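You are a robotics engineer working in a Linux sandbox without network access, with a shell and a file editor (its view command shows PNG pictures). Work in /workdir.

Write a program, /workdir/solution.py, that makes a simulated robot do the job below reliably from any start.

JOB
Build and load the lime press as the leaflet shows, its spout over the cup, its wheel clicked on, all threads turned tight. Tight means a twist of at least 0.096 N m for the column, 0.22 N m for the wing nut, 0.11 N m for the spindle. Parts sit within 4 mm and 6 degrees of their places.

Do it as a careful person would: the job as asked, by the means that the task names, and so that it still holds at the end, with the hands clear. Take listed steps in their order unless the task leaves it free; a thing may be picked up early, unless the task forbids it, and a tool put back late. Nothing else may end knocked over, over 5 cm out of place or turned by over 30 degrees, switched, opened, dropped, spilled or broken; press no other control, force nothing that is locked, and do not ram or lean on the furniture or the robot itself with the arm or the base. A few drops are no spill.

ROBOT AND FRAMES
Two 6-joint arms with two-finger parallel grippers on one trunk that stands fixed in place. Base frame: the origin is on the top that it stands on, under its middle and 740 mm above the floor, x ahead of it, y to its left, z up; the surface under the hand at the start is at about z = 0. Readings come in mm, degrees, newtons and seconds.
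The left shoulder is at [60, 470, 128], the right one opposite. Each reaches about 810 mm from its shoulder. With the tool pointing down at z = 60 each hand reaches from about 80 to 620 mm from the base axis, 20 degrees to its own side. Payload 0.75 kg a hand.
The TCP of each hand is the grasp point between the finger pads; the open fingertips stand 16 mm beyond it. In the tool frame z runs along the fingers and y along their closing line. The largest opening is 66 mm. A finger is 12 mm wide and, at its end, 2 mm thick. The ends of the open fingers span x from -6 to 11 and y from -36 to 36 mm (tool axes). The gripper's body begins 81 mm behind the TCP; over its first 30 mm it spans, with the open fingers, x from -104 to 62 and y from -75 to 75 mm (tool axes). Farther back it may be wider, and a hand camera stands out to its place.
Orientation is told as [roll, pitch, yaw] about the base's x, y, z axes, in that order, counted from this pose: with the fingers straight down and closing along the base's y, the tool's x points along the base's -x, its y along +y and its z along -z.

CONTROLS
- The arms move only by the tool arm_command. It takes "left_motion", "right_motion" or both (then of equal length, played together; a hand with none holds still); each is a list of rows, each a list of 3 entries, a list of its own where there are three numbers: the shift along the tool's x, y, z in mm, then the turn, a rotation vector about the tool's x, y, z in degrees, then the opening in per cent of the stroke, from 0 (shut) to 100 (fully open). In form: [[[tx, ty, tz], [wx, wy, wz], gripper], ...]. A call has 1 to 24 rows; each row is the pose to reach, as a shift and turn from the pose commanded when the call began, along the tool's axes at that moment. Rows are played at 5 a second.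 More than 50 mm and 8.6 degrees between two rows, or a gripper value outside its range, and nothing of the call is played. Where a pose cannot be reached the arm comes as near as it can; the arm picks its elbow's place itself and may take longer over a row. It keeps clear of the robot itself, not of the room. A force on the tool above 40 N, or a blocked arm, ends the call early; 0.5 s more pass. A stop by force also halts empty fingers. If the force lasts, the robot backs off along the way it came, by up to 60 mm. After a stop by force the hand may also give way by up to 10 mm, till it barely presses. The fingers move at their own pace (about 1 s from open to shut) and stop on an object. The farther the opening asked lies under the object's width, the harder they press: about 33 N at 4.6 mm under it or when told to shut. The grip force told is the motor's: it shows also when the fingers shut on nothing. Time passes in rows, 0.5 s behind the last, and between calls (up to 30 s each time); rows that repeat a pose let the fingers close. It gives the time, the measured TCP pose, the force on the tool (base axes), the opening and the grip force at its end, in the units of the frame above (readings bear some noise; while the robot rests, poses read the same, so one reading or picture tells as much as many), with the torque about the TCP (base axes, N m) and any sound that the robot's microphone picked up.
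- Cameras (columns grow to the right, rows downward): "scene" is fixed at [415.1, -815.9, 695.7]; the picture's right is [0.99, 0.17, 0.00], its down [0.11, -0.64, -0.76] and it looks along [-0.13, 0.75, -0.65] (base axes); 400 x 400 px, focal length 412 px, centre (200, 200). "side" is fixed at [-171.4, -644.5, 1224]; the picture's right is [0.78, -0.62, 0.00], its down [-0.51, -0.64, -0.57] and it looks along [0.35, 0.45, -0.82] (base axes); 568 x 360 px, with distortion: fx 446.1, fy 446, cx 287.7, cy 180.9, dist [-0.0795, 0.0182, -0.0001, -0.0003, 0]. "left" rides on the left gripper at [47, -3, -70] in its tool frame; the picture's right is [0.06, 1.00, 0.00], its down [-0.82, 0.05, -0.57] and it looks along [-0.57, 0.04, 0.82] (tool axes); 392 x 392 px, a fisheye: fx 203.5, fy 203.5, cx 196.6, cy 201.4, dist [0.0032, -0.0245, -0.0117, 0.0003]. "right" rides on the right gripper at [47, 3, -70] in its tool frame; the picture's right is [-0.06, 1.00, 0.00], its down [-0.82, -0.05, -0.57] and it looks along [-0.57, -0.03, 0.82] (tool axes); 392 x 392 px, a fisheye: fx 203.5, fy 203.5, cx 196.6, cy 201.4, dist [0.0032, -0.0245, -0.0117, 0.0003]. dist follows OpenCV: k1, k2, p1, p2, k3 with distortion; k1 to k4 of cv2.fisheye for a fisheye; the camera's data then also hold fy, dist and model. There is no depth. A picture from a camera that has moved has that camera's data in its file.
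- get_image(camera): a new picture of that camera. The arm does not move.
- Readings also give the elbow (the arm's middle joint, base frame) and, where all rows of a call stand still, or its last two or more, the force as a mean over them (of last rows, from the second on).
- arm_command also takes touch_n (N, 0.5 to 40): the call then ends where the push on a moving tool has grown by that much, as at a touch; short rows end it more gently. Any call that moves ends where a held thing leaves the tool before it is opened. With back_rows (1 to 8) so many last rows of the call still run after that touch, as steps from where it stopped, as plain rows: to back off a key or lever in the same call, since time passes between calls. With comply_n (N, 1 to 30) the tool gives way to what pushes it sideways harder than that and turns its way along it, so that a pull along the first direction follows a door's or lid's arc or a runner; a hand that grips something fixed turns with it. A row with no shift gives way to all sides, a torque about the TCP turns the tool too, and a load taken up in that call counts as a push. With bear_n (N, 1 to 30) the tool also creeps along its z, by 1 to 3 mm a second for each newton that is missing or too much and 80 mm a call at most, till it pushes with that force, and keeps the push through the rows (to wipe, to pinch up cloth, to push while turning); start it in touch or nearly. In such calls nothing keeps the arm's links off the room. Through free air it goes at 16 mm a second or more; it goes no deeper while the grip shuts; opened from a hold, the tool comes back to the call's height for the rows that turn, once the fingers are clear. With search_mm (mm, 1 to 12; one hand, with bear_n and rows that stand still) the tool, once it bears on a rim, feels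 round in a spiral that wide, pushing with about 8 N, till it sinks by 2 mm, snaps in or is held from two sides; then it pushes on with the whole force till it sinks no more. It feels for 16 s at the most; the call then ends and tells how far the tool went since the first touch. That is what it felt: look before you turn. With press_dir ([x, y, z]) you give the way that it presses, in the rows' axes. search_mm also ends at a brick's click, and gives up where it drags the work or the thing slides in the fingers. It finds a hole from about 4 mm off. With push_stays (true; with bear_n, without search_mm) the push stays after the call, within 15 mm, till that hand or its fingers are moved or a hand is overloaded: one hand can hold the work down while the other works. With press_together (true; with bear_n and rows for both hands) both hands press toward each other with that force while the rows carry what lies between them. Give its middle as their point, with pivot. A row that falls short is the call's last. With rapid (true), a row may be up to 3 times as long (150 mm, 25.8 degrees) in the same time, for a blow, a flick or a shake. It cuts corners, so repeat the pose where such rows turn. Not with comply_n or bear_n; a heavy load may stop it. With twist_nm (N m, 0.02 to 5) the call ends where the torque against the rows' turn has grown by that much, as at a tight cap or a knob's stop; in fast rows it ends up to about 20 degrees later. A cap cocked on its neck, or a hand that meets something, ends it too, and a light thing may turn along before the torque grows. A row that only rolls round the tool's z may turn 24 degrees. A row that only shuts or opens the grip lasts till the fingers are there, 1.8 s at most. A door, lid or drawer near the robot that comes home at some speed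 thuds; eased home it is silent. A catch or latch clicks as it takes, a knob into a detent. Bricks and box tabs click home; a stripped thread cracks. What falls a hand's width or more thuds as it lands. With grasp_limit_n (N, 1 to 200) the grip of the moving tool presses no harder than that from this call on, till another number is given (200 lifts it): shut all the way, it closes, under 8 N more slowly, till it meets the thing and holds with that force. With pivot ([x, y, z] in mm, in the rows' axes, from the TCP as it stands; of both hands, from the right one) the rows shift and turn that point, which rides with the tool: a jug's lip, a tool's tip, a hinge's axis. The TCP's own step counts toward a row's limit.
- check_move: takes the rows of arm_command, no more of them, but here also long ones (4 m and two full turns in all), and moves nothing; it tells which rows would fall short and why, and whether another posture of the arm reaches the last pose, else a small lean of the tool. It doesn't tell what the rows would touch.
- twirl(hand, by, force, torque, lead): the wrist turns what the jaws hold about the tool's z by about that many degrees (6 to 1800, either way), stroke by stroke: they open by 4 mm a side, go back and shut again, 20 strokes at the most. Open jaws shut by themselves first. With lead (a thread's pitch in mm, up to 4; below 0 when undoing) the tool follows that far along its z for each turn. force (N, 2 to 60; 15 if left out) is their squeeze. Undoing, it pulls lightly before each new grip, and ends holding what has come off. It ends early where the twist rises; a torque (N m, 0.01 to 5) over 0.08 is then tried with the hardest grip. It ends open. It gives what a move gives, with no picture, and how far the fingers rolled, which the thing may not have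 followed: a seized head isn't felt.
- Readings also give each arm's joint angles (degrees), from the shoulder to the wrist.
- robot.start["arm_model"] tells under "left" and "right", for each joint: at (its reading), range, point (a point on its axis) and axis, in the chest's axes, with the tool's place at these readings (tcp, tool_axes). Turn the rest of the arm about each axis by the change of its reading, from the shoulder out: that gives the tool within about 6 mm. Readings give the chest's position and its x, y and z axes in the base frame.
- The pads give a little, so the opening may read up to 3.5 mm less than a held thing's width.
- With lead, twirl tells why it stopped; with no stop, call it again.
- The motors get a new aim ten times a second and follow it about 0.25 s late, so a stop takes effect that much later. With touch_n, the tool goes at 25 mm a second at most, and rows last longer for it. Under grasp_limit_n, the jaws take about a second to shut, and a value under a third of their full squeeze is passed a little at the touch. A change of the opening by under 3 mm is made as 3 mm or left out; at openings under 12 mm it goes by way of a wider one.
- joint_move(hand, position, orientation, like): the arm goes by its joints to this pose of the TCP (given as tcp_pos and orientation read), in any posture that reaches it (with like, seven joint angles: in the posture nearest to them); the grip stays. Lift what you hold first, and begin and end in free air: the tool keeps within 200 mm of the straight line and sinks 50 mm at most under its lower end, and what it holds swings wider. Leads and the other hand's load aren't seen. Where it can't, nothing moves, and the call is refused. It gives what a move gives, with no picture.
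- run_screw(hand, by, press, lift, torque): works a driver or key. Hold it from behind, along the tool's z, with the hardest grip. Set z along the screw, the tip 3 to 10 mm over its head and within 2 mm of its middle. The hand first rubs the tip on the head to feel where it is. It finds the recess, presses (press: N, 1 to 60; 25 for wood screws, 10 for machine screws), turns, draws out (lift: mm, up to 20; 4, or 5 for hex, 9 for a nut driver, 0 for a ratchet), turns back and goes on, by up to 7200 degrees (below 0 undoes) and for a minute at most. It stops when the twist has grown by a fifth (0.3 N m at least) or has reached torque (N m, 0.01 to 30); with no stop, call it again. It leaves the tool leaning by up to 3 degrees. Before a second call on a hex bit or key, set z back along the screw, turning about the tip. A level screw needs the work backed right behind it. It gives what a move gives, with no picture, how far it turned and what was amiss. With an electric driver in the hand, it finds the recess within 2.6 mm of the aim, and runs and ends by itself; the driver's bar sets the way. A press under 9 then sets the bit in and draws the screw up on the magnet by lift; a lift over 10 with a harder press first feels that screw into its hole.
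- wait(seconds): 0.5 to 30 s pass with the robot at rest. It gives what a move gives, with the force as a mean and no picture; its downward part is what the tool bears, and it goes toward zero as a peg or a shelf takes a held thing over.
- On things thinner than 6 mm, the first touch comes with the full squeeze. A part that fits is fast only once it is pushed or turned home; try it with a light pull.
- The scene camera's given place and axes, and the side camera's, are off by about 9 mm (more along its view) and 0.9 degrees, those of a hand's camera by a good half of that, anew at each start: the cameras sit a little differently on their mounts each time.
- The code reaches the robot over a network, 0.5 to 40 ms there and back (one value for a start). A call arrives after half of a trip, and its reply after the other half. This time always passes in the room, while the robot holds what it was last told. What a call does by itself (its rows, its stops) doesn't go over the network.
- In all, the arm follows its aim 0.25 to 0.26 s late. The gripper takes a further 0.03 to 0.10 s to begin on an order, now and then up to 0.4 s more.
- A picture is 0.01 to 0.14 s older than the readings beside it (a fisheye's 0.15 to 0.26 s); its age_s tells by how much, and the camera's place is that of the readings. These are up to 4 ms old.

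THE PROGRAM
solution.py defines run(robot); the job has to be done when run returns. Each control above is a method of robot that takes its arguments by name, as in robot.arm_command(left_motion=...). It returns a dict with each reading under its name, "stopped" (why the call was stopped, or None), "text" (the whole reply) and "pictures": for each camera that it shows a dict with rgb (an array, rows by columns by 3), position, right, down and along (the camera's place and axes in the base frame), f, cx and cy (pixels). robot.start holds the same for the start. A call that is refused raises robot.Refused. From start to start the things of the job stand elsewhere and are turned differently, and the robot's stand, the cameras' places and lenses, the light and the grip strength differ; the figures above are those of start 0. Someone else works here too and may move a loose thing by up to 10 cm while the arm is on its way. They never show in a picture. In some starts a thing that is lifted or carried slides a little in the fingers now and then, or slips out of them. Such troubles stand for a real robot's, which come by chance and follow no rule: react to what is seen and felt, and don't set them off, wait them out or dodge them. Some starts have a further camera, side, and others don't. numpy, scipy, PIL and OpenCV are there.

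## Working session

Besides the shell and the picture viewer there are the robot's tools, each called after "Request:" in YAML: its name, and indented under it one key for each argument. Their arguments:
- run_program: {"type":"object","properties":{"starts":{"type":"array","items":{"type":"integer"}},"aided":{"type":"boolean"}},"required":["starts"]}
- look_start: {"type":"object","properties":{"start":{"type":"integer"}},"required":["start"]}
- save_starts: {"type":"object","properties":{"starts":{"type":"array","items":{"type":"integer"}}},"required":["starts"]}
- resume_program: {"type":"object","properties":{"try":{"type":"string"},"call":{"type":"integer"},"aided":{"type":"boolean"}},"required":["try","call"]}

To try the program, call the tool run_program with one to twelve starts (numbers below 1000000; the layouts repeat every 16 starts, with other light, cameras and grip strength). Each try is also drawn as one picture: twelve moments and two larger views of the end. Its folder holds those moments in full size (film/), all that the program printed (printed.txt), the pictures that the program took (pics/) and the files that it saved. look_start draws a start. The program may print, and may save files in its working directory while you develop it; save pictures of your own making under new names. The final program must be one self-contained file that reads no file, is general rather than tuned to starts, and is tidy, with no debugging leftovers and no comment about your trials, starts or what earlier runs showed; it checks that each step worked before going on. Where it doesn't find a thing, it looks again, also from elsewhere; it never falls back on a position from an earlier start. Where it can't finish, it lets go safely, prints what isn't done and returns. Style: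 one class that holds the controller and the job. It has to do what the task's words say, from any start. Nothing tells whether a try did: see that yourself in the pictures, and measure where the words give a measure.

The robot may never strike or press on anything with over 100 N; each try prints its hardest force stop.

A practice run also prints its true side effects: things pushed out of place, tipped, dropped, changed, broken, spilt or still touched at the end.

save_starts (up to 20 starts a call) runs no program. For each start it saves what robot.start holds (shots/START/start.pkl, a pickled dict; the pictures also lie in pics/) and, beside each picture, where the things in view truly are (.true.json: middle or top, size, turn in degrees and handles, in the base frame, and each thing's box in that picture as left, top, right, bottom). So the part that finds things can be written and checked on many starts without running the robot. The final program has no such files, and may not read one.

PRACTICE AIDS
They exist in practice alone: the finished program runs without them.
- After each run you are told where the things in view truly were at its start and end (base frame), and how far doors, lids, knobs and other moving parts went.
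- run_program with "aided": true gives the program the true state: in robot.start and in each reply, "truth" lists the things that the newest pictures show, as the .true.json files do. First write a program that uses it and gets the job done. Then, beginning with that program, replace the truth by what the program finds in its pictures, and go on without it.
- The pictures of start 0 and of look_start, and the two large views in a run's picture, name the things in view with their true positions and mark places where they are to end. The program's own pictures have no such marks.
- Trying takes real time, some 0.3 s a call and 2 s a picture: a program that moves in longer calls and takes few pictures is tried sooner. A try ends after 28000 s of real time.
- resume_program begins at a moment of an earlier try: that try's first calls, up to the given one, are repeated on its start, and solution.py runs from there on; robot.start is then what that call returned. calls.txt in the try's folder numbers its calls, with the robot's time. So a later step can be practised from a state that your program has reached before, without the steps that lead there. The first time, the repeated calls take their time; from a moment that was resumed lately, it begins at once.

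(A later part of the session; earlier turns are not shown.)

```bash
cd /workdir && ls && wc -c src/*
```

```text
__pycache__
build.sh
cal1.pkl
dev.py
dims.py
dims2.py
e1.py
e2.py
e3.py
e4.py
ed.py
ex.py
ex_drop.py
ex_full.py
ex_jump.py
ex_stress.py
ex_up.py
ex_wander.py
exh.py
exlib.py
fit0.py
kin.py
lint.py
mock.py
mock2.py
mon.sh
nuis.pkl
o1.txt
o2.txt
off.py
pics
runs
shots
show.py
solution.py
src
src_030
src_031
src_033
src_034
src_035
src_036
start0
t1.py
t10.py
t11.py
t12.py
t13.py
t14.py
t15.py
t16.py
t17.py
t18.py
t19.py
t2.py
t20.py
t21.py
t22.py
t23.py
t24.py
t25.py
t26.py
t27.py
t3.py
t30.py
t31.py
t31f.py
t32.py
t33.py
t34.py
t35.py
t4.py
t40.py
t41.py
t42.py
t5.py
t50.py
t51.py
t52.py
t53.py
t54.py
t5b.py
t6.py
t60.py
t61.py
t62.py
t63.py
t64.py
t65.py
t66.py
t67.py
t7.py
t70.py
t71.py
t72.py
t73.py
t74.py
t75.py
t76.py
t77.py
t78.py
t79.py
t8.py
t80.py
t81.py
t9.py
truthlib.py
v
vis.py
  5140 src/a_geom.py
 12348 src/b_vision.py
 13181 src/c_parts.py
 29012 src/d_search.py
 13904 src/m_motion.py
  6708 src/n_sight.py
  3261 src/o_stock.py
 29080 src/p_hand.py
 16506 src/q_set.py
 10672 src/r_turn.py
  5844 src/s_job.py
  4204 src/x_dbg.py
    47 src/z_run.py
149907 total
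```

```bash
cd /workdir && cat src/c_parts.py && cat src/m_motion.py
```

```text
# ---------------------------------------------------------------- the parts (origin under the middle)

def shape(*solids, rims=(), hollow=None, cue=None, mark=None, faint=False, period=0, lies=(), tips=(), rests=()):
    """hollow: radius, floor and top of a well. cue: the material that shows on the solid mark (or on all).

    faint: on the bare table it has the table's colour. period: the turn about z after which it looks the same, 0 if round.
    lies: the tilts at which it rests when toppled. tips: from how far over it still falls upright, and onto its side.
    rests: for bright steel, the tilts and heights of its middle at which it can lie on the table and the boards.
    """
    height, solids[0].hollow = max(body.high[2] for body in solids), hollow
    return Data(solids=solids, rims=rims, hollow=hollow, cue=cue, marks=[mark] if mark else solids, faint=faint,
                period=period, lies=lies, tips=tips, rests=rests, height=height, middle=Z * height / 2,
                gleams=cue == "steel" and bool(lies))


def wing(side):
    rim = ((7.5, 1), (13.3, 3.2), (19.5, 11.5), (18.6, 17.8), (15.2, 20.6), (10.5, 18), (7.3, 10))
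    return solid([[side * x, y, z] for x, z in rim for y in (-1.6, 1.6)])


PLATE_TOP, RING_AT, PRESS_AT, STUD_SPAN, STUD_TOP = 18.0, -45.1, 22.9, 70.0, 34.0
LIME_ROOM, SURELY_IN = 4.6, 5.2
PEDESTAL = cylinder(30, PLATE_TOP, 60, (PRESS_AT, 0))
STUDS = [cylinder(3.7, PLATE_TOP, STUD_TOP, (PRESS_AT, side * STUD_SPAN)) for side in (1, -1)]
PLATE = box((-76.6, 76.6), (-99.1, 99.1), (10.6, PLATE_TOP))
BASE = shape(box((-78, 78), (-100, 100), (0, PLATE_TOP)), PEDESTAL, cylinder(27, PLATE_TOP, 25, (RING_AT, 0)), *STUDS)
LEAFLET = shape(solid([[x, y, z] for x, z in ((182, 0), (332, 260), (420, 0), (420, 260)) for y in (-232, 228)]))
TRAY = shape(box((-135, 135), (-120, 120), (0, 10)), box((81.6, 120.4), (-79.4, -40.6), (10, 41)),
             *(box((8, 52), (y - 4, y + 4), (10, 22)) for y in (-45, 45)),
             *(cylinder(4, 10, 25, (x, 88)) for x in (-95, -35)))
TABLE = box((-900, 900), (-900, 900), (-50, 0))
MAST = [cylinder(62, 0, 10), cylinder(60, 10, 45), cylinder(28, 45, 700)]
COLUMN_PLACES = np.array([[100.0, 85.0, 10.0], [100.0, 25.0, 10.0]])
FULL_TRAY = shape(*TRAY.solids, box((16, 46), (-88, 88), (22, 34)), *(cylinder(9.6, 10, 148.5, at[:2]) for at in COLUMN_PLACES),
                  cue="tray", mark=TRAY.solids[0])
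BOARD = shape(box((-135, 135), (-120, 120), (0, 10)), cue="white")

SHAPES = {
    "cup": shape(cylinder(21.9, 0, 36), rims=[circle(21.9, 36), circle(18.9, 36), circle(21.9, 0)], cue="blue",
                 mark=cylinder(21, 20, 36), lies=(90, 180), tips=(28, 28)),
    "pan": shape(cylinder(41.9, 8.3, 27), cylinder(33, 0, 8.3), box((38, 59.5), (-6.2, 6.2), (11, 18.6)),
                 rims=[circle(41.5, 27)], hollow=(41.1, 11.2, 27), cue="grey", period=360),
    "disc": shape(cylinder(25.3, 1.5, 8), rims=[circle(4.6, 8)], cue="black"),
    "basket": shape(cylinder(29.2, 0, 62), rims=[circle(28.8, 62), circle(28.8, 0)], hollow=(27.6, 0, 62), cue="grey",
                    mark=cylinder(29, 45, 62), faint=True, lies=(90,), tips=(22,)),
    "lime": shape(cylinder(22.6, 0, 12), rims=[circle(20.7, 12)], cue="green"),
    "plunger": shape(cylinder(25.3, 0.5, 10), cylinder(8.7, 10, 56), rims=[circle(8.7, 56), circle(25.3, 0.5)],
                     cue="wood", mark=cylinder(25, 6, 14), faint=True, lies=(110,), tips=(34,)),
    "column": shape(cylinder(9.6, 0, 138.5), cylinder(3.9, 138.5, 167), rims=[circle(9.6, 138.5)], cue="steel",
                    mark=cylinder(9.6, 136, 144), faint=True, lies=(90,)),
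    "crossbar": shape(box((-88, 88), (-15, 15), (0, 12)), cylinder(11.9, 12, 18), cue="red", period=180,
                      rims=[circle(6.7, 18), *(circle(4.4, 12, (x, 0)) for x in (-STUD_SPAN, STUD_SPAN))]),
    "washer": shape(cylinder(11, 0, 3), rims=[circle(4.85, 3)], cue="steel"),
    "nut": shape(cylinder(7.8, 0, 9.6), wing(1), wing(-1), cue="brass", period=180, lies=(90, 119), tips=(40,)),
    "spindle": shape(cylinder(5.8, 0, 50), cylinder(14, 50, 66), cylinder(5.6, 66, 78), cue="steel", lies=(81,),
                     rests=((81, 12), (81, 22), (69, 19), (93.5, 15.3))),
    "wheel": shape(solid(circle(28, 0), circle(28, 17), circle(26.3, 20), circle(22, 22)), cue="black",
                   lies=(90, 180), tips=(58, 8)),
}
SPOUT, SPOUT_AT = shape(box((-7, 10.5), (-6.2, 6.2), (0, 7.6))), pose([49, 0, 11])
TOP_RIMS = {"washer": ((11, 3),), "nut": ((7.8, 9.6), (4.2, 9.6)), "spindle": ((14, 66), (5.6, 78))}


def crossbar_with(fitted):
    """The crossbar on the columns' studs, with the round bodies of parts on it, each given as kind and place."""
    studs = [(side * STUD_SPAN, 0) for side in (1, -1)]
    solids = [*SHAPES["crossbar"].solids, *(cylinder(3.9, 12, 28.5, at) for at in studs)]
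    rims = [circle(6.7, 18), circle(11.9, 18), *(circle(3.6, 28.5, at) for at in studs),
            np.array([[-88.0, -15, 12], [88, -15, 12], [88, 15, 12], [-88, 15, 12]])]
    for kind, at in fitted:
        solids += [solid(body.corners + at) for body in SHAPES[kind].solids[:1 if kind == "nut" else None]]
        rims += [circle(radius, z) + at for radius, z in TOP_RIMS[kind]]
    return shape(*solids, rims=rims)


PAD = np.array([3.0, 0.0, 16.5])
# How far those parts that are prone to it may slide (mm) and swivel (degrees) between the pads.
SWIVELS = {"column": (9, 35), "washer": (3, 75)}
ANY_SPIN, LEANS = range(0, 360, 15), (0, 10, -10, 20, -20, 30, -30, 38, 46)


def grips(point, width, depth, squeeze=200, spins=ANY_SPIN, leans=LEANS, gap=16, cost=0, side=0, low=False):
    """Tool poses in a part's axes that hold it at a point, with the fingertips reaching depth beyond it.

    With a side of 90 or -90 the fingers close along the part's own axis. A low grip needs the tips on the floor.
    """
    return [Data(tool=pose(point - axes @ (PAD - Z * depth), axes), point=point, lean=lean, width=width, squeeze=squeeze,
                 depth=depth, low=low, side=side, opening=min(OPEN, width + gap), cost=cost + 0.25 * abs(lean))
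            for spin in spins for lean in leans for axes in [turn(X * side) @ tool_axes(spin, lean)]]


def narrowed(usual):
    """The same grips for a cramped place, with the fingers opened no more than they must."""
    return [Data(**{**vars(grip), "opening": min(grip.opening, grip.width + 7)}) for grip in usual]


GRIPS = {
    "cup": (grips(Z * 27, 43.8, 11, squeeze=9)
            + grips(Z * 18, 43.8, 8, squeeze=9, leans=(56, 68, 135, 146, -56, -68, -135, -146), cost=30)),
    "pan": [grip for at in range(50, 320, 20)
            for grip in grips(turn(Z * at) @ [41.2, 0, 22], 1.6, 6, spins=(at + 90, at - 90), leans=LEANS[:7], gap=20)],
    "spout": grips(np.array([54.5, 0, 15]), 12.4, 5, squeeze=6, spins=(0, 180), leans=range(-45, 46, 15), gap=20),
    "disc": grips(Z * 5.5, 50.6, 4, gap=12, leans=LEANS[:8]),
    "basket": grips(Z * 50, 58.4, 11, squeeze=20) + grips(Z * 35, 58.4, 9, squeeze=20, leans=(54, 66, -54, -66), cost=30),
    "lime": grips(Z * 9, 45.2, 4, squeeze=5, leans=LEANS[:8]),
    "plunger": grips(Z * 49, 17.4, 8) + grips(Z * 34, 17.4, 6, leans=(68, 78, 88, -68, -78, -88), cost=30),
    "column": (grips(Z * 126, 19.2, 13, leans=LEANS + (56, 64, 75, -48, -56, -64))
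               + [grip for at in (108, 88) for grip in grips(Z * at, 19.2, 7, leans=(46, 56, 64, 75), gap=12, cost=30)]
               + [grip for at in (72, 45) for grip in grips(Z * at, 19.2, 7, leans=(70, 90, 110, -90), gap=12, cost=110 - at)]),
    "crossbar": grips(Z * 6.5, 30, 6, spins=(0, 180)),
    "washer": grips(Z * 1.5, 22, 3.5, low=True),
    "nut": (grips(Z * 5.5, 15.6, 4, spins=(0, 180))
            + grips(Z * 13, 39, 4.5, spins=(90, 270), leans=LEANS + (56,), gap=12)
            + grips(Z * 13, 39, 4.5, spins=(90, 270), leans=(75, 90, -75, -90), gap=12, cost=40)
            + [grip for side in (90, -90)
               for grip in grips(Z * 4.8, 9.6, -1, spins=(0, 180), leans=range(-45, 46, 15), gap=12, side=side)]),
    "spindle": (grips(Z * 58, 28, 8, leans=LEANS + (48, 56, -48, -56, -64)) + grips(Z * 58, 28, 8, leans=(64, 75), cost=15)
                + grips(Z * 38, 11.6, 4, leans=(64, 75, 90), gap=12, cost=40)),
    "wheel": grips(Z * 12, 56, 8) + grips(Z * 10, 56, 7, leans=(60, 75, 135, 146, -60, -75, -135, -146), cost=30),
}


def base_edges(eye):
    """The edges at which the base's red falls off: round the plate, at the ring and at the studs."""
    plate = line_edges(hull(PLATE.corners, eye), PLATE.centre, eye, spacing=0.018)
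    pieces = [plate[(np.abs(plate[:, 0, 0]) < 68) | (np.abs(plate[:, 0, 1]) < 90)]]
    out = circle(1, 0)
    along, near = np.cross(Z, out), out @ (eye - X * RING_AT) > 25
    for radius, side in ((24.0, -1), (26.7, 1)):
        points = X * RING_AT + out * radius + Z * (PLATE_TOP + 7.3 * (near == (side < 0)))[:, None]
        pieces.append(np.stack([points, points + 0.3 * along, points + 0.3 * side * out], 1))
    for stud in STUDS:
        edges = line_edges(hull(stud.corners, eye), stud.centre, eye)
        pieces.append(np.stack([edges[:, 0], edges[:, 1], 2 * edges[:, 0] - edges[:, 2]], 1))
    edges = np.vstack(pieces)
    return edges[~hidden(edges[:, 0], eye, PEDESTAL)]


# ---------------------------------------------------------------- room that the hand needs

def lattice(xs, ys, zs, spacing=16):
    axes = [np.linspace(low, high, int((high - low) / spacing) + 2) for low, high in (xs, ys, zs)]
    points = np.array(list(itertools.product(*axes)))
    return points[((points == points.min(0)) | (points == points.max(0))).any(1)]


HAND_POINTS = np.vstack([lattice((-42, 24), (-76, 76), (-110, -76)), lattice((-104, -42), (-24, 24), (-145, -84)),
                         lattice((30, 62), (-12, 12), (-96, -70)), lattice((-30, 30), (-30, 30), (-200, -125), 25)])
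FINGER_POINTS = np.vstack([lattice((back, front), (0, thick), (z, z + 0.01), 10)[::2] for z, back, front, thick in (
    (16.5, -1, 9, 2), (8, -4, 10, 4), (0, -7, 11, 7), (-12, -14, 12, 11), (-25, -22, 14, 14), (-40, -31, 17, 17),
    (-56, -40, 20, 19))])


def finger_points(width):
    right = FINGER_POINTS + Y * width / 2
    return np.vstack([right, right * [1, -1, 1]])


def surface_points(solids):
    points = []
    for body in solids:
        corners = body.corners[::max(1, len(body.corners) // 20)]
        for edge in ConvexHull(corners).simplices[:, :2]:
            a, b = corners[edge]
            points.append(np.linspace(a, b, int(norm(a - b) / 14) + 2))
    return np.unique(np.round(np.vstack(points), 1), axis=0)


def distance_to(obstacles, points):
    """The least distance of the points from any of these (frame, solids), at most 60 mm."""
    least = 60.0
    for frame, solids in obstacles:
        local = (points - frame[:3, 3]) @ frame[:3, :3]
        for body in solids:
            near = local[((local > body.low - least) & (local < body.high + least)).all(1)]
            if len(near):
                gaps = (near @ body.faces[:, :3].T + body.faces[:, 3]).max(1)
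                if body.hollow:
                    radius, floor, _ = body.hollow
                    gaps = np.maximum(gaps, np.minimum(radius - np.hypot(*near[:, :2].T), near[:, 2] - floor))
                least = min(least, gaps.min())
            if least < 0:
                return least
    return least


def distance_to_link(points, a, b):
    along = np.clip((points - a) @ (b - a) / norm(b - a) ** 2, 0, 1)
    return np.linalg.norm(points - a - along[:, None] * (b - a), axis=1).min()


def site(position, entry, step=2.0, release=0.0, yaw=0, sink=3.5, push=9.0, on=None, high=False, play=0.0,
         slack=(3.5, 4, 4, 5, 4)):
    """A seat in the base's axes, entered at the height entry; the hand lets go at the height release.

    The hand aims up to push past the entry. The load is in when it has sunk by sink under the rim; else it is tried a step aside.
    on: the loose part that it lies in. high: it is on the crossbar. play: how far a part can lie off its middle.
    slack: how far a part may be seen aside, above, below, tilted and turned, and still count as seated.
    """
    return Data(at=pose(position, turn(Z * yaw)), entry=entry, step=step, release=release, sink=sink, push=push, on=on,
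                play=play, slack=np.array(slack, float), high=high)


# How a threaded part is held (height on it, depth of the fingertips, shift along the pads, width, the widths that
# tell a good hold, opening, squeeze, the arm's longest stretch), its pitch, the rise of torque that tells the end of
# its thread and the torque, over the wrist's friction, that is tight.
THREADS = {
    "column": Data(height=126, depth=13, shift=0, width=19.2, held=(17, 21), opening=31, squeeze=16, reach=599,
                   pitch=1.25, notice=0.06, tight=0.12),
    "nut": Data(height=6, depth=7, shift=1.5, width=15.6, held=(13.8, 16.2), opening=44, squeeze=200, reach=592,
                pitch=1.25, notice=0.07, tight=0.31),
    "spindle": Data(height=58, depth=8, shift=0, width=28, held=(25.5, 31.5), opening=44, squeeze=14, reach=599,
                    pitch=5, notice=0.08, tight=0.19),
}


class Trouble(Exception):
    """A step has not come out as it should."""


class Missing(Trouble):
    """A part is nowhere to be seen."""


ARM_DOUBT = np.array([1.2, 0.7, 0.7, 2, 2, 2, 4, 4, 5, 0.5, 0.5, 0.5])
POSTURE_DOUBT = 0.1
STOCK = ("crossbar", "column", "column", "cup", "lime", "lime", "plunger", "wheel", "disc", "pan", "basket", "nut", "nut",
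         "washer", "washer", "spindle")


class LimePress:
    def __init__(self, robot):
        self.robot = robot
        self.reply = robot.start
        self.arms = {}
        for index, hand in enumerate(HANDS):
            picture = robot.start["pictures"][hand]
            left, _, right = np.linalg.svd(np.array([picture[key] for key in ("right", "down", "along")]).T)
            self.arms[hand] = Data(
                name=hand, side=1 - 2 * index, errors=slice(12 * index, 12 * index + 12),
                shoulder=np.round(robot.start["chest position"]) + robot.start["arm_model"][hand]["point"][1],
                lens=Data(f=picture["f"], centre=np.array([picture["cx"], picture["cy"]]), dist=picture["dist"]),
                mount=inverse(self.read_pose(hand)) @ pose(picture["position"], left @ right),
                play=np.zeros(6), white=None, local=np.zeros(6), opening=OPEN, load=None, hold=None, grip=None)
        self.errors = np.zeros(27)
        self.doubt = np.diag(np.r_[ARM_DOUBT, ARM_DOUBT, 15, 15, 4] ** 2)
        self.base_guess = self.busy = None
        self.drift = np.eye(4)
        self.clicked = self.started = False
        self.boards, self.parts = {}, []

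    # ------------------------------------------------------------ where the arms are

    def read_pose(self, hand):
        roll, pitch, yaw = self.reply[hand + "_orientation"]
        return pose(self.reply[hand + "_tcp_pos"], turn(Z * yaw) @ turn(Y * pitch) @ turn(X * roll) @ DOWN)

    def read_joints(self, arm):
        return joints_for(arm.shoulder, self.read_pose(arm.name))

    def offsets(self, arm):
        return self.errors[arm.errors][:6] + arm.local

    def joints(self, arm):
        return self.read_joints(arm) + self.offsets(arm)

    def tool(self, arm):
        return forward(arm.shoulder, self.joints(arm))

    def width(self, arm):
        return self.reply[arm.name + "_grip_width"]

    def base(self, errors=None):
        x, y, yaw = (self.errors if errors is None else errors)[24:]
        return nudged(self.base_guess, np.array([x, y, 0, 0, 0, yaw]))

    def press(self):
        """The frame of the base, drifted to where the last look at the crossbar has shown it."""
        return self.drift @ self.base()

    def pressed(self, arm):
        """Whether the force on the tool is more than the joints' friction feigns."""
        return norm(self.reply[arm.name + "_ft_force"]) > 14

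    # ------------------------------------------------------------ moving

    def send(self, arm, rows, **options):
        rows = [[row[:3, 3].tolist(), turn_vector(row[:3, :3]).tolist(), arm.opening / OPEN * 100] for row in rows]
        self.reply = self.robot.arm_command(**{arm.name + "_motion": rows}, **options)
        self.clicked |= any(sound in str(self.reply.get("heard")) for sound in ("snap", "click"))
        if arm.load and (self.width(arm) < arm.grip.width - 4.5 or "left the tool" in str(self.reply["stopped"])):
            self.lose(arm)
        return not self.reply["stopped"] and "out of reach" not in self.reply["text"]

    def lose(self, arm):
        """Notes that the load has fallen: back to where it came from, onto its seat or somewhere under the hand."""
        part, middle = arm.load, place(self.tool(arm) @ arm.hold, arm.load.shape.middle)
        back = (place(part.source, part.shape.middle) - middle) * [1, 1, 0]
        part.hints = [frame for frame, near in ((self.goal(part), 60), (part.source, 150)) if norm((frame[:3, 3] - middle)[:2]) < near]
        part.frame, part.fallen = pose([*middle[:2], 5] + back * min(1.0, 70 / (norm(back) + 1))), True
        arm.load = arm.hold = None
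        arm.play = -sag(arm.shoulder, self.read_joints(arm))
        raise Trouble(f"the {part.kind} has slipped out of the fingers")

    def run_joints(self, arm, track, contact=False, **options):
        """Follows joint angles, leading each joint by its sag and by the play that friction causes."""
        last, play = self.read_joints(arm), arm.play
        aims = [forward(arm.shoulder, last + sag(arm.shoulder, last) + play)]
        limit = 3 if options.get("rapid") else 1
        for q in np.array(track) - self.offsets(arm):
            play = play + (np.sign(q - last) * JOINT_PLAY - play) * ramp(np.abs(q - last), 0.015, 0.045)
            last, aim = q, q + sag(arm.shoulder, q) + play
            before = aims[-1]
            step = difference(forward(arm.shoulder, aim), before)
            count = int(max(norm(step[:3]) / 49, norm(step[3:]) / 8.4) / limit) + 1
            aims += [nudged(before, step * (index + 1) / count) for index in range(count)]
        for first in range(0, len(aims) - 1, 24):
            arrived = self.send(arm, [inverse(aims[first]) @ row for row in aims[first + 1:first + 25]], **options)
            if not arrived:
                break
        now = self.read_joints(arm)
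        lead = aim - now - sag(arm.shoulder, now)
        if not arrived:
            arm.play = -sag(arm.shoulder, now) if self.reply["stopped"] else np.zeros(6)
        else:
            arm.play = lead if contact or self.pressed(arm) else np.clip(lead, -1.15 * JOINT_PLAY, 1.15 * JOINT_PLAY)
        return arrived

    def paced(self, arm, joints_at, pace, ease=True):
        """Rows along a way, none longer than pace, the last ones shorter."""
        samples = [forward(arm.shoulder, joints_at(part)) for part in np.linspace(0, 1, 9)]
        steps = np.array([difference(b, a) for a, b in zip(samples, samples[1:])])
        count = 8 * max(np.linalg.norm(steps[:, :3], axis=1).max() / pace,
                        np.linalg.norm(steps[:, 3:], axis=1).max() / min(15.0, pace / 3))
        parts = list(np.linspace(0, 1, int(count) + 2)[1:])
        if ease:
            parts[-1:] = [1 - 0.4 / len(parts), 1 - 0.12 / len(parts), 1]
        return [joints_at(part) for part in parts]

    def slide(self, arm, goal, pace=20.0, **options):
        """Moves the tool on a straight line."""
        start = self.tool(arm)
        step = difference(goal, start)
        track = self.paced(arm, lambda part: joints_for(arm.shoulder, nudged(start, step * part)), pace)
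        return self.run_joints(arm, track, **options)

    def send_in_place(self, arm, rows, **options):
        """Sends rows that are to leave the hand where it is, and notes how far its joints creep meanwhile."""
        before = self.read_joints(arm)
        self.send(arm, rows, **options)
        now = self.read_joints(arm)
        arm.play = -sag(arm.shoulder, now) if self.reply["stopped"] else arm.play - np.r_[(now - before)[:5], 0]

    def relax(self, arm):
        """Takes back the lead that friction has left in the command, so that the joints do not creep on."""
        q = self.read_joints(arm)
        led, resting = (forward(arm.shoulder, q + sag(arm.shoulder, q) + play) for play in (arm.play, RESTING_PLAY))
        arm.play = RESTING_PLAY
        self.send_in_place(arm, [inverse(led) @ resting])

    def grip(self, arm, width, **options):
        arm.opening = float(np.clip(width, 0, OPEN))
        self.send_in_place(arm, [np.eye(4)], **options)

    # ------------------------------------------------------------ finding a way

    def furniture(self):
        """The mast, the boards and the base with the leaflet behind it, each as (frame, solids), its flat plate first."""
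        found = [(np.eye(4), MAST)] + [(board.frame, board.shape.solids) for board in self.boards.values()]
        return found + ([] if self.base_guess is None else [(self.base(), BASE.solids + LEAFLET.solids)])

    def placed(self, without=()):
        return [(part.frame, part.shape.solids) for part in self.parts
                if part.frame is not None and not any(part is other for other in without)]

    def obstacles(self, without=()):
        return self.furniture() + self.placed(without)

    def clearance(self, arm, q, obstacles, carried):
        """The room around the hand, the forearm and the carried points (tool axes) at these joint angles."""
        elbow, wrist, _, tool = arm_frames(arm.shoulder, q)
        points = place(tool, np.vstack([HAND_POINTS, carried]))
        forearm = np.linspace(wrist, elbow, 20) - Z * 32
        beside, above = np.linalg.norm(points[:, :2] - arm.shoulder[:2], axis=1) - 100, points[:, 2] - 80
        own = min(np.hypot(beside.clip(0), above.clip(0)).min() - 5, distance_to_link(points, arm.shoulder, elbow) - 35)
        return min(distance_to(obstacles, np.vstack([points, forearm])), points[:, 2].min(), own)

    def allowed(self, arm, tool):
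        """Asks the robot whether it lets the arm come so near to its own body."""
        if norm((tool[:3, 3] - arm.shoulder)[:2]) > 330:
            return True
        q = joints_for(arm.shoulder, tool) - self.offsets(arm)
        row = inverse(self.read_pose(arm.name)) @ forward(arm.shoulder, q + sag(arm.shoulder, q))
        rows = [[row[:3, 3].tolist(), turn_vector(row[:3, :3]).tolist(), 100]]
        return "no clear posture" not in self.robot.check_move(**{arm.name + "_motion": rows})["text"]

    def carried_points(self, arm):
        points = finger_points(self.width(arm))
        return np.vstack([points, place(arm.hold, surface_points(arm.load.shape.solids))]) if arm.load else points

    def raised(self, arm, frame, height, pull):
        """Joint angles for a pose lifted to a height and pulled towards the shoulder, as far as the reach demands."""
        inward = unit((arm.shoulder - frame[:3, 3]) * [1, 1, 0])
        pull = min(pull, max(0.0, norm((arm.shoulder - frame[:3, 3])[:2]) - 280))
        frame = moved(frame, Z * max(0.0, height - frame[2, 3]) + inward * pull)
        for _ in range(20):
            if norm(frame[:3, 3] - HAND_LENGTH * frame[:3, 2] - arm.shoulder) < 597:
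                break
            frame = moved(frame, inward * 8)
        return np.clip(joints_for(arm.shoulder, frame), *JOINT_LIMITS)

    def span(self, arm, a, b):
        """The length of the way between two postures."""
        return max(norm(forward(arm.shoulder, a)[:3, 3] - forward(arm.shoulder, b)[:3, 3]), 2.5 * np.abs(a - b).max())

    def find_route(self, arm, goal):
        """The postures along the shortest arch that leaves room all round; if none does, the best one is bent until it does."""
        obstacles, carried = self.obstacles([arm.load]), self.carried_points(arm)
        ends = [self.joints(arm), joints_for(arm.shoulder, goal)]
        frames = [forward(arm.shoulder, q) for q in ends]
        wanted = [min(30.0, self.clearance(arm, q, obstacles, carried)) - 1.5 for q in ends]

        def spans(route):
            return [self.span(arm, a, b) for a, b in zip(route, route[1:])]

        def cost_of(route, bound):
            total = cost = sum(spans(route))
            for a, b, span, gone in zip(route, route[1:], spans(route), np.cumsum([0] + spans(route))):
                count = int(span / 14) + 1
                for part in (np.arange(count) + 0.5) / count:
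                    if cost >= bound:
                        return cost
                    at = gone + part * span
                    need = min(30.0, wanted[0] + 0.15 * at, wanted[1] + 0.15 * (total - at))
                    room = self.clearance(arm, a + part * (b - a), obstacles, carried)
                    cost += 0.5 * max(0.0, need - room) ** 2 + 3000 * (room < min(4.0, need))
            return cost

        arches = [[ends[0], *(self.raised(arm, frame, height, pull) for frame in frames), ends[1]] for pull in (0, 70, 160)
                  for height in min(frame[2, 3] for frame in frames) + np.array([20, 50, 90, 130, 180, 240])]
        routes, best, least = sorted([ends] + arches, key=lambda route: sum(spans(route))), None, np.inf
        chance = np.random.default_rng(int(self.reply["time"]))
        for index in range(300):
            if index < len(routes):
                route = routes[index]
            elif least > sum(spans(best)) + 400:
                bends = best[1:-1] or ends
                route = [ends[0], *(np.clip(q + chance.normal(0, chance.choice([0, 3, 8]), 6), *JOINT_LIMITS) for q in bends), ends[1]]
            else:
                break
            cost = cost_of(route, least)
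            if cost < least:
                best, least = route, cost
        if least > 3000:
            raise Trouble(f"the {arm.name} arm finds no free way")
        return best

    def travel(self, arm, goal, pace=48.0):
        """Takes the hand to a pose, round all that is in the way."""
        if self.busy not in (None, arm):
            self.park(self.busy)
        self.busy, arm.local = arm, np.zeros(6)
        route, track = self.find_route(arm, goal), []
        for a, b in zip(route, route[1:]):
            if b is route[-1] or self.span(arm, a, b) > 1:
                track += self.paced(arm, lambda part: a + part * (b - a), pace, ease=b is route[-1])
        if not self.run_joints(arm, track, rapid=True) and norm(self.tool(arm)[:3, 3] - goal[:3, 3]) > 12:
            raise Trouble(f"the {arm.name} arm has been stopped on its way")

    def facing(self, arm, azimuth, radius, height, lean=0.0, roll=0.0):
        """A pose given from the arm's shoulder, with the azimuth counted towards the other arm."""
        yaw = -arm.side * azimuth
        position = arm.shoulder * [1, 1, 0] + turn(Z * yaw) @ [radius, 0, height]
        return pose(position, tool_axes(yaw + roll, lean))

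    def park(self, arm):
        self.travel(arm, self.facing(arm, 10, 270, 230))
        self.busy = None
```

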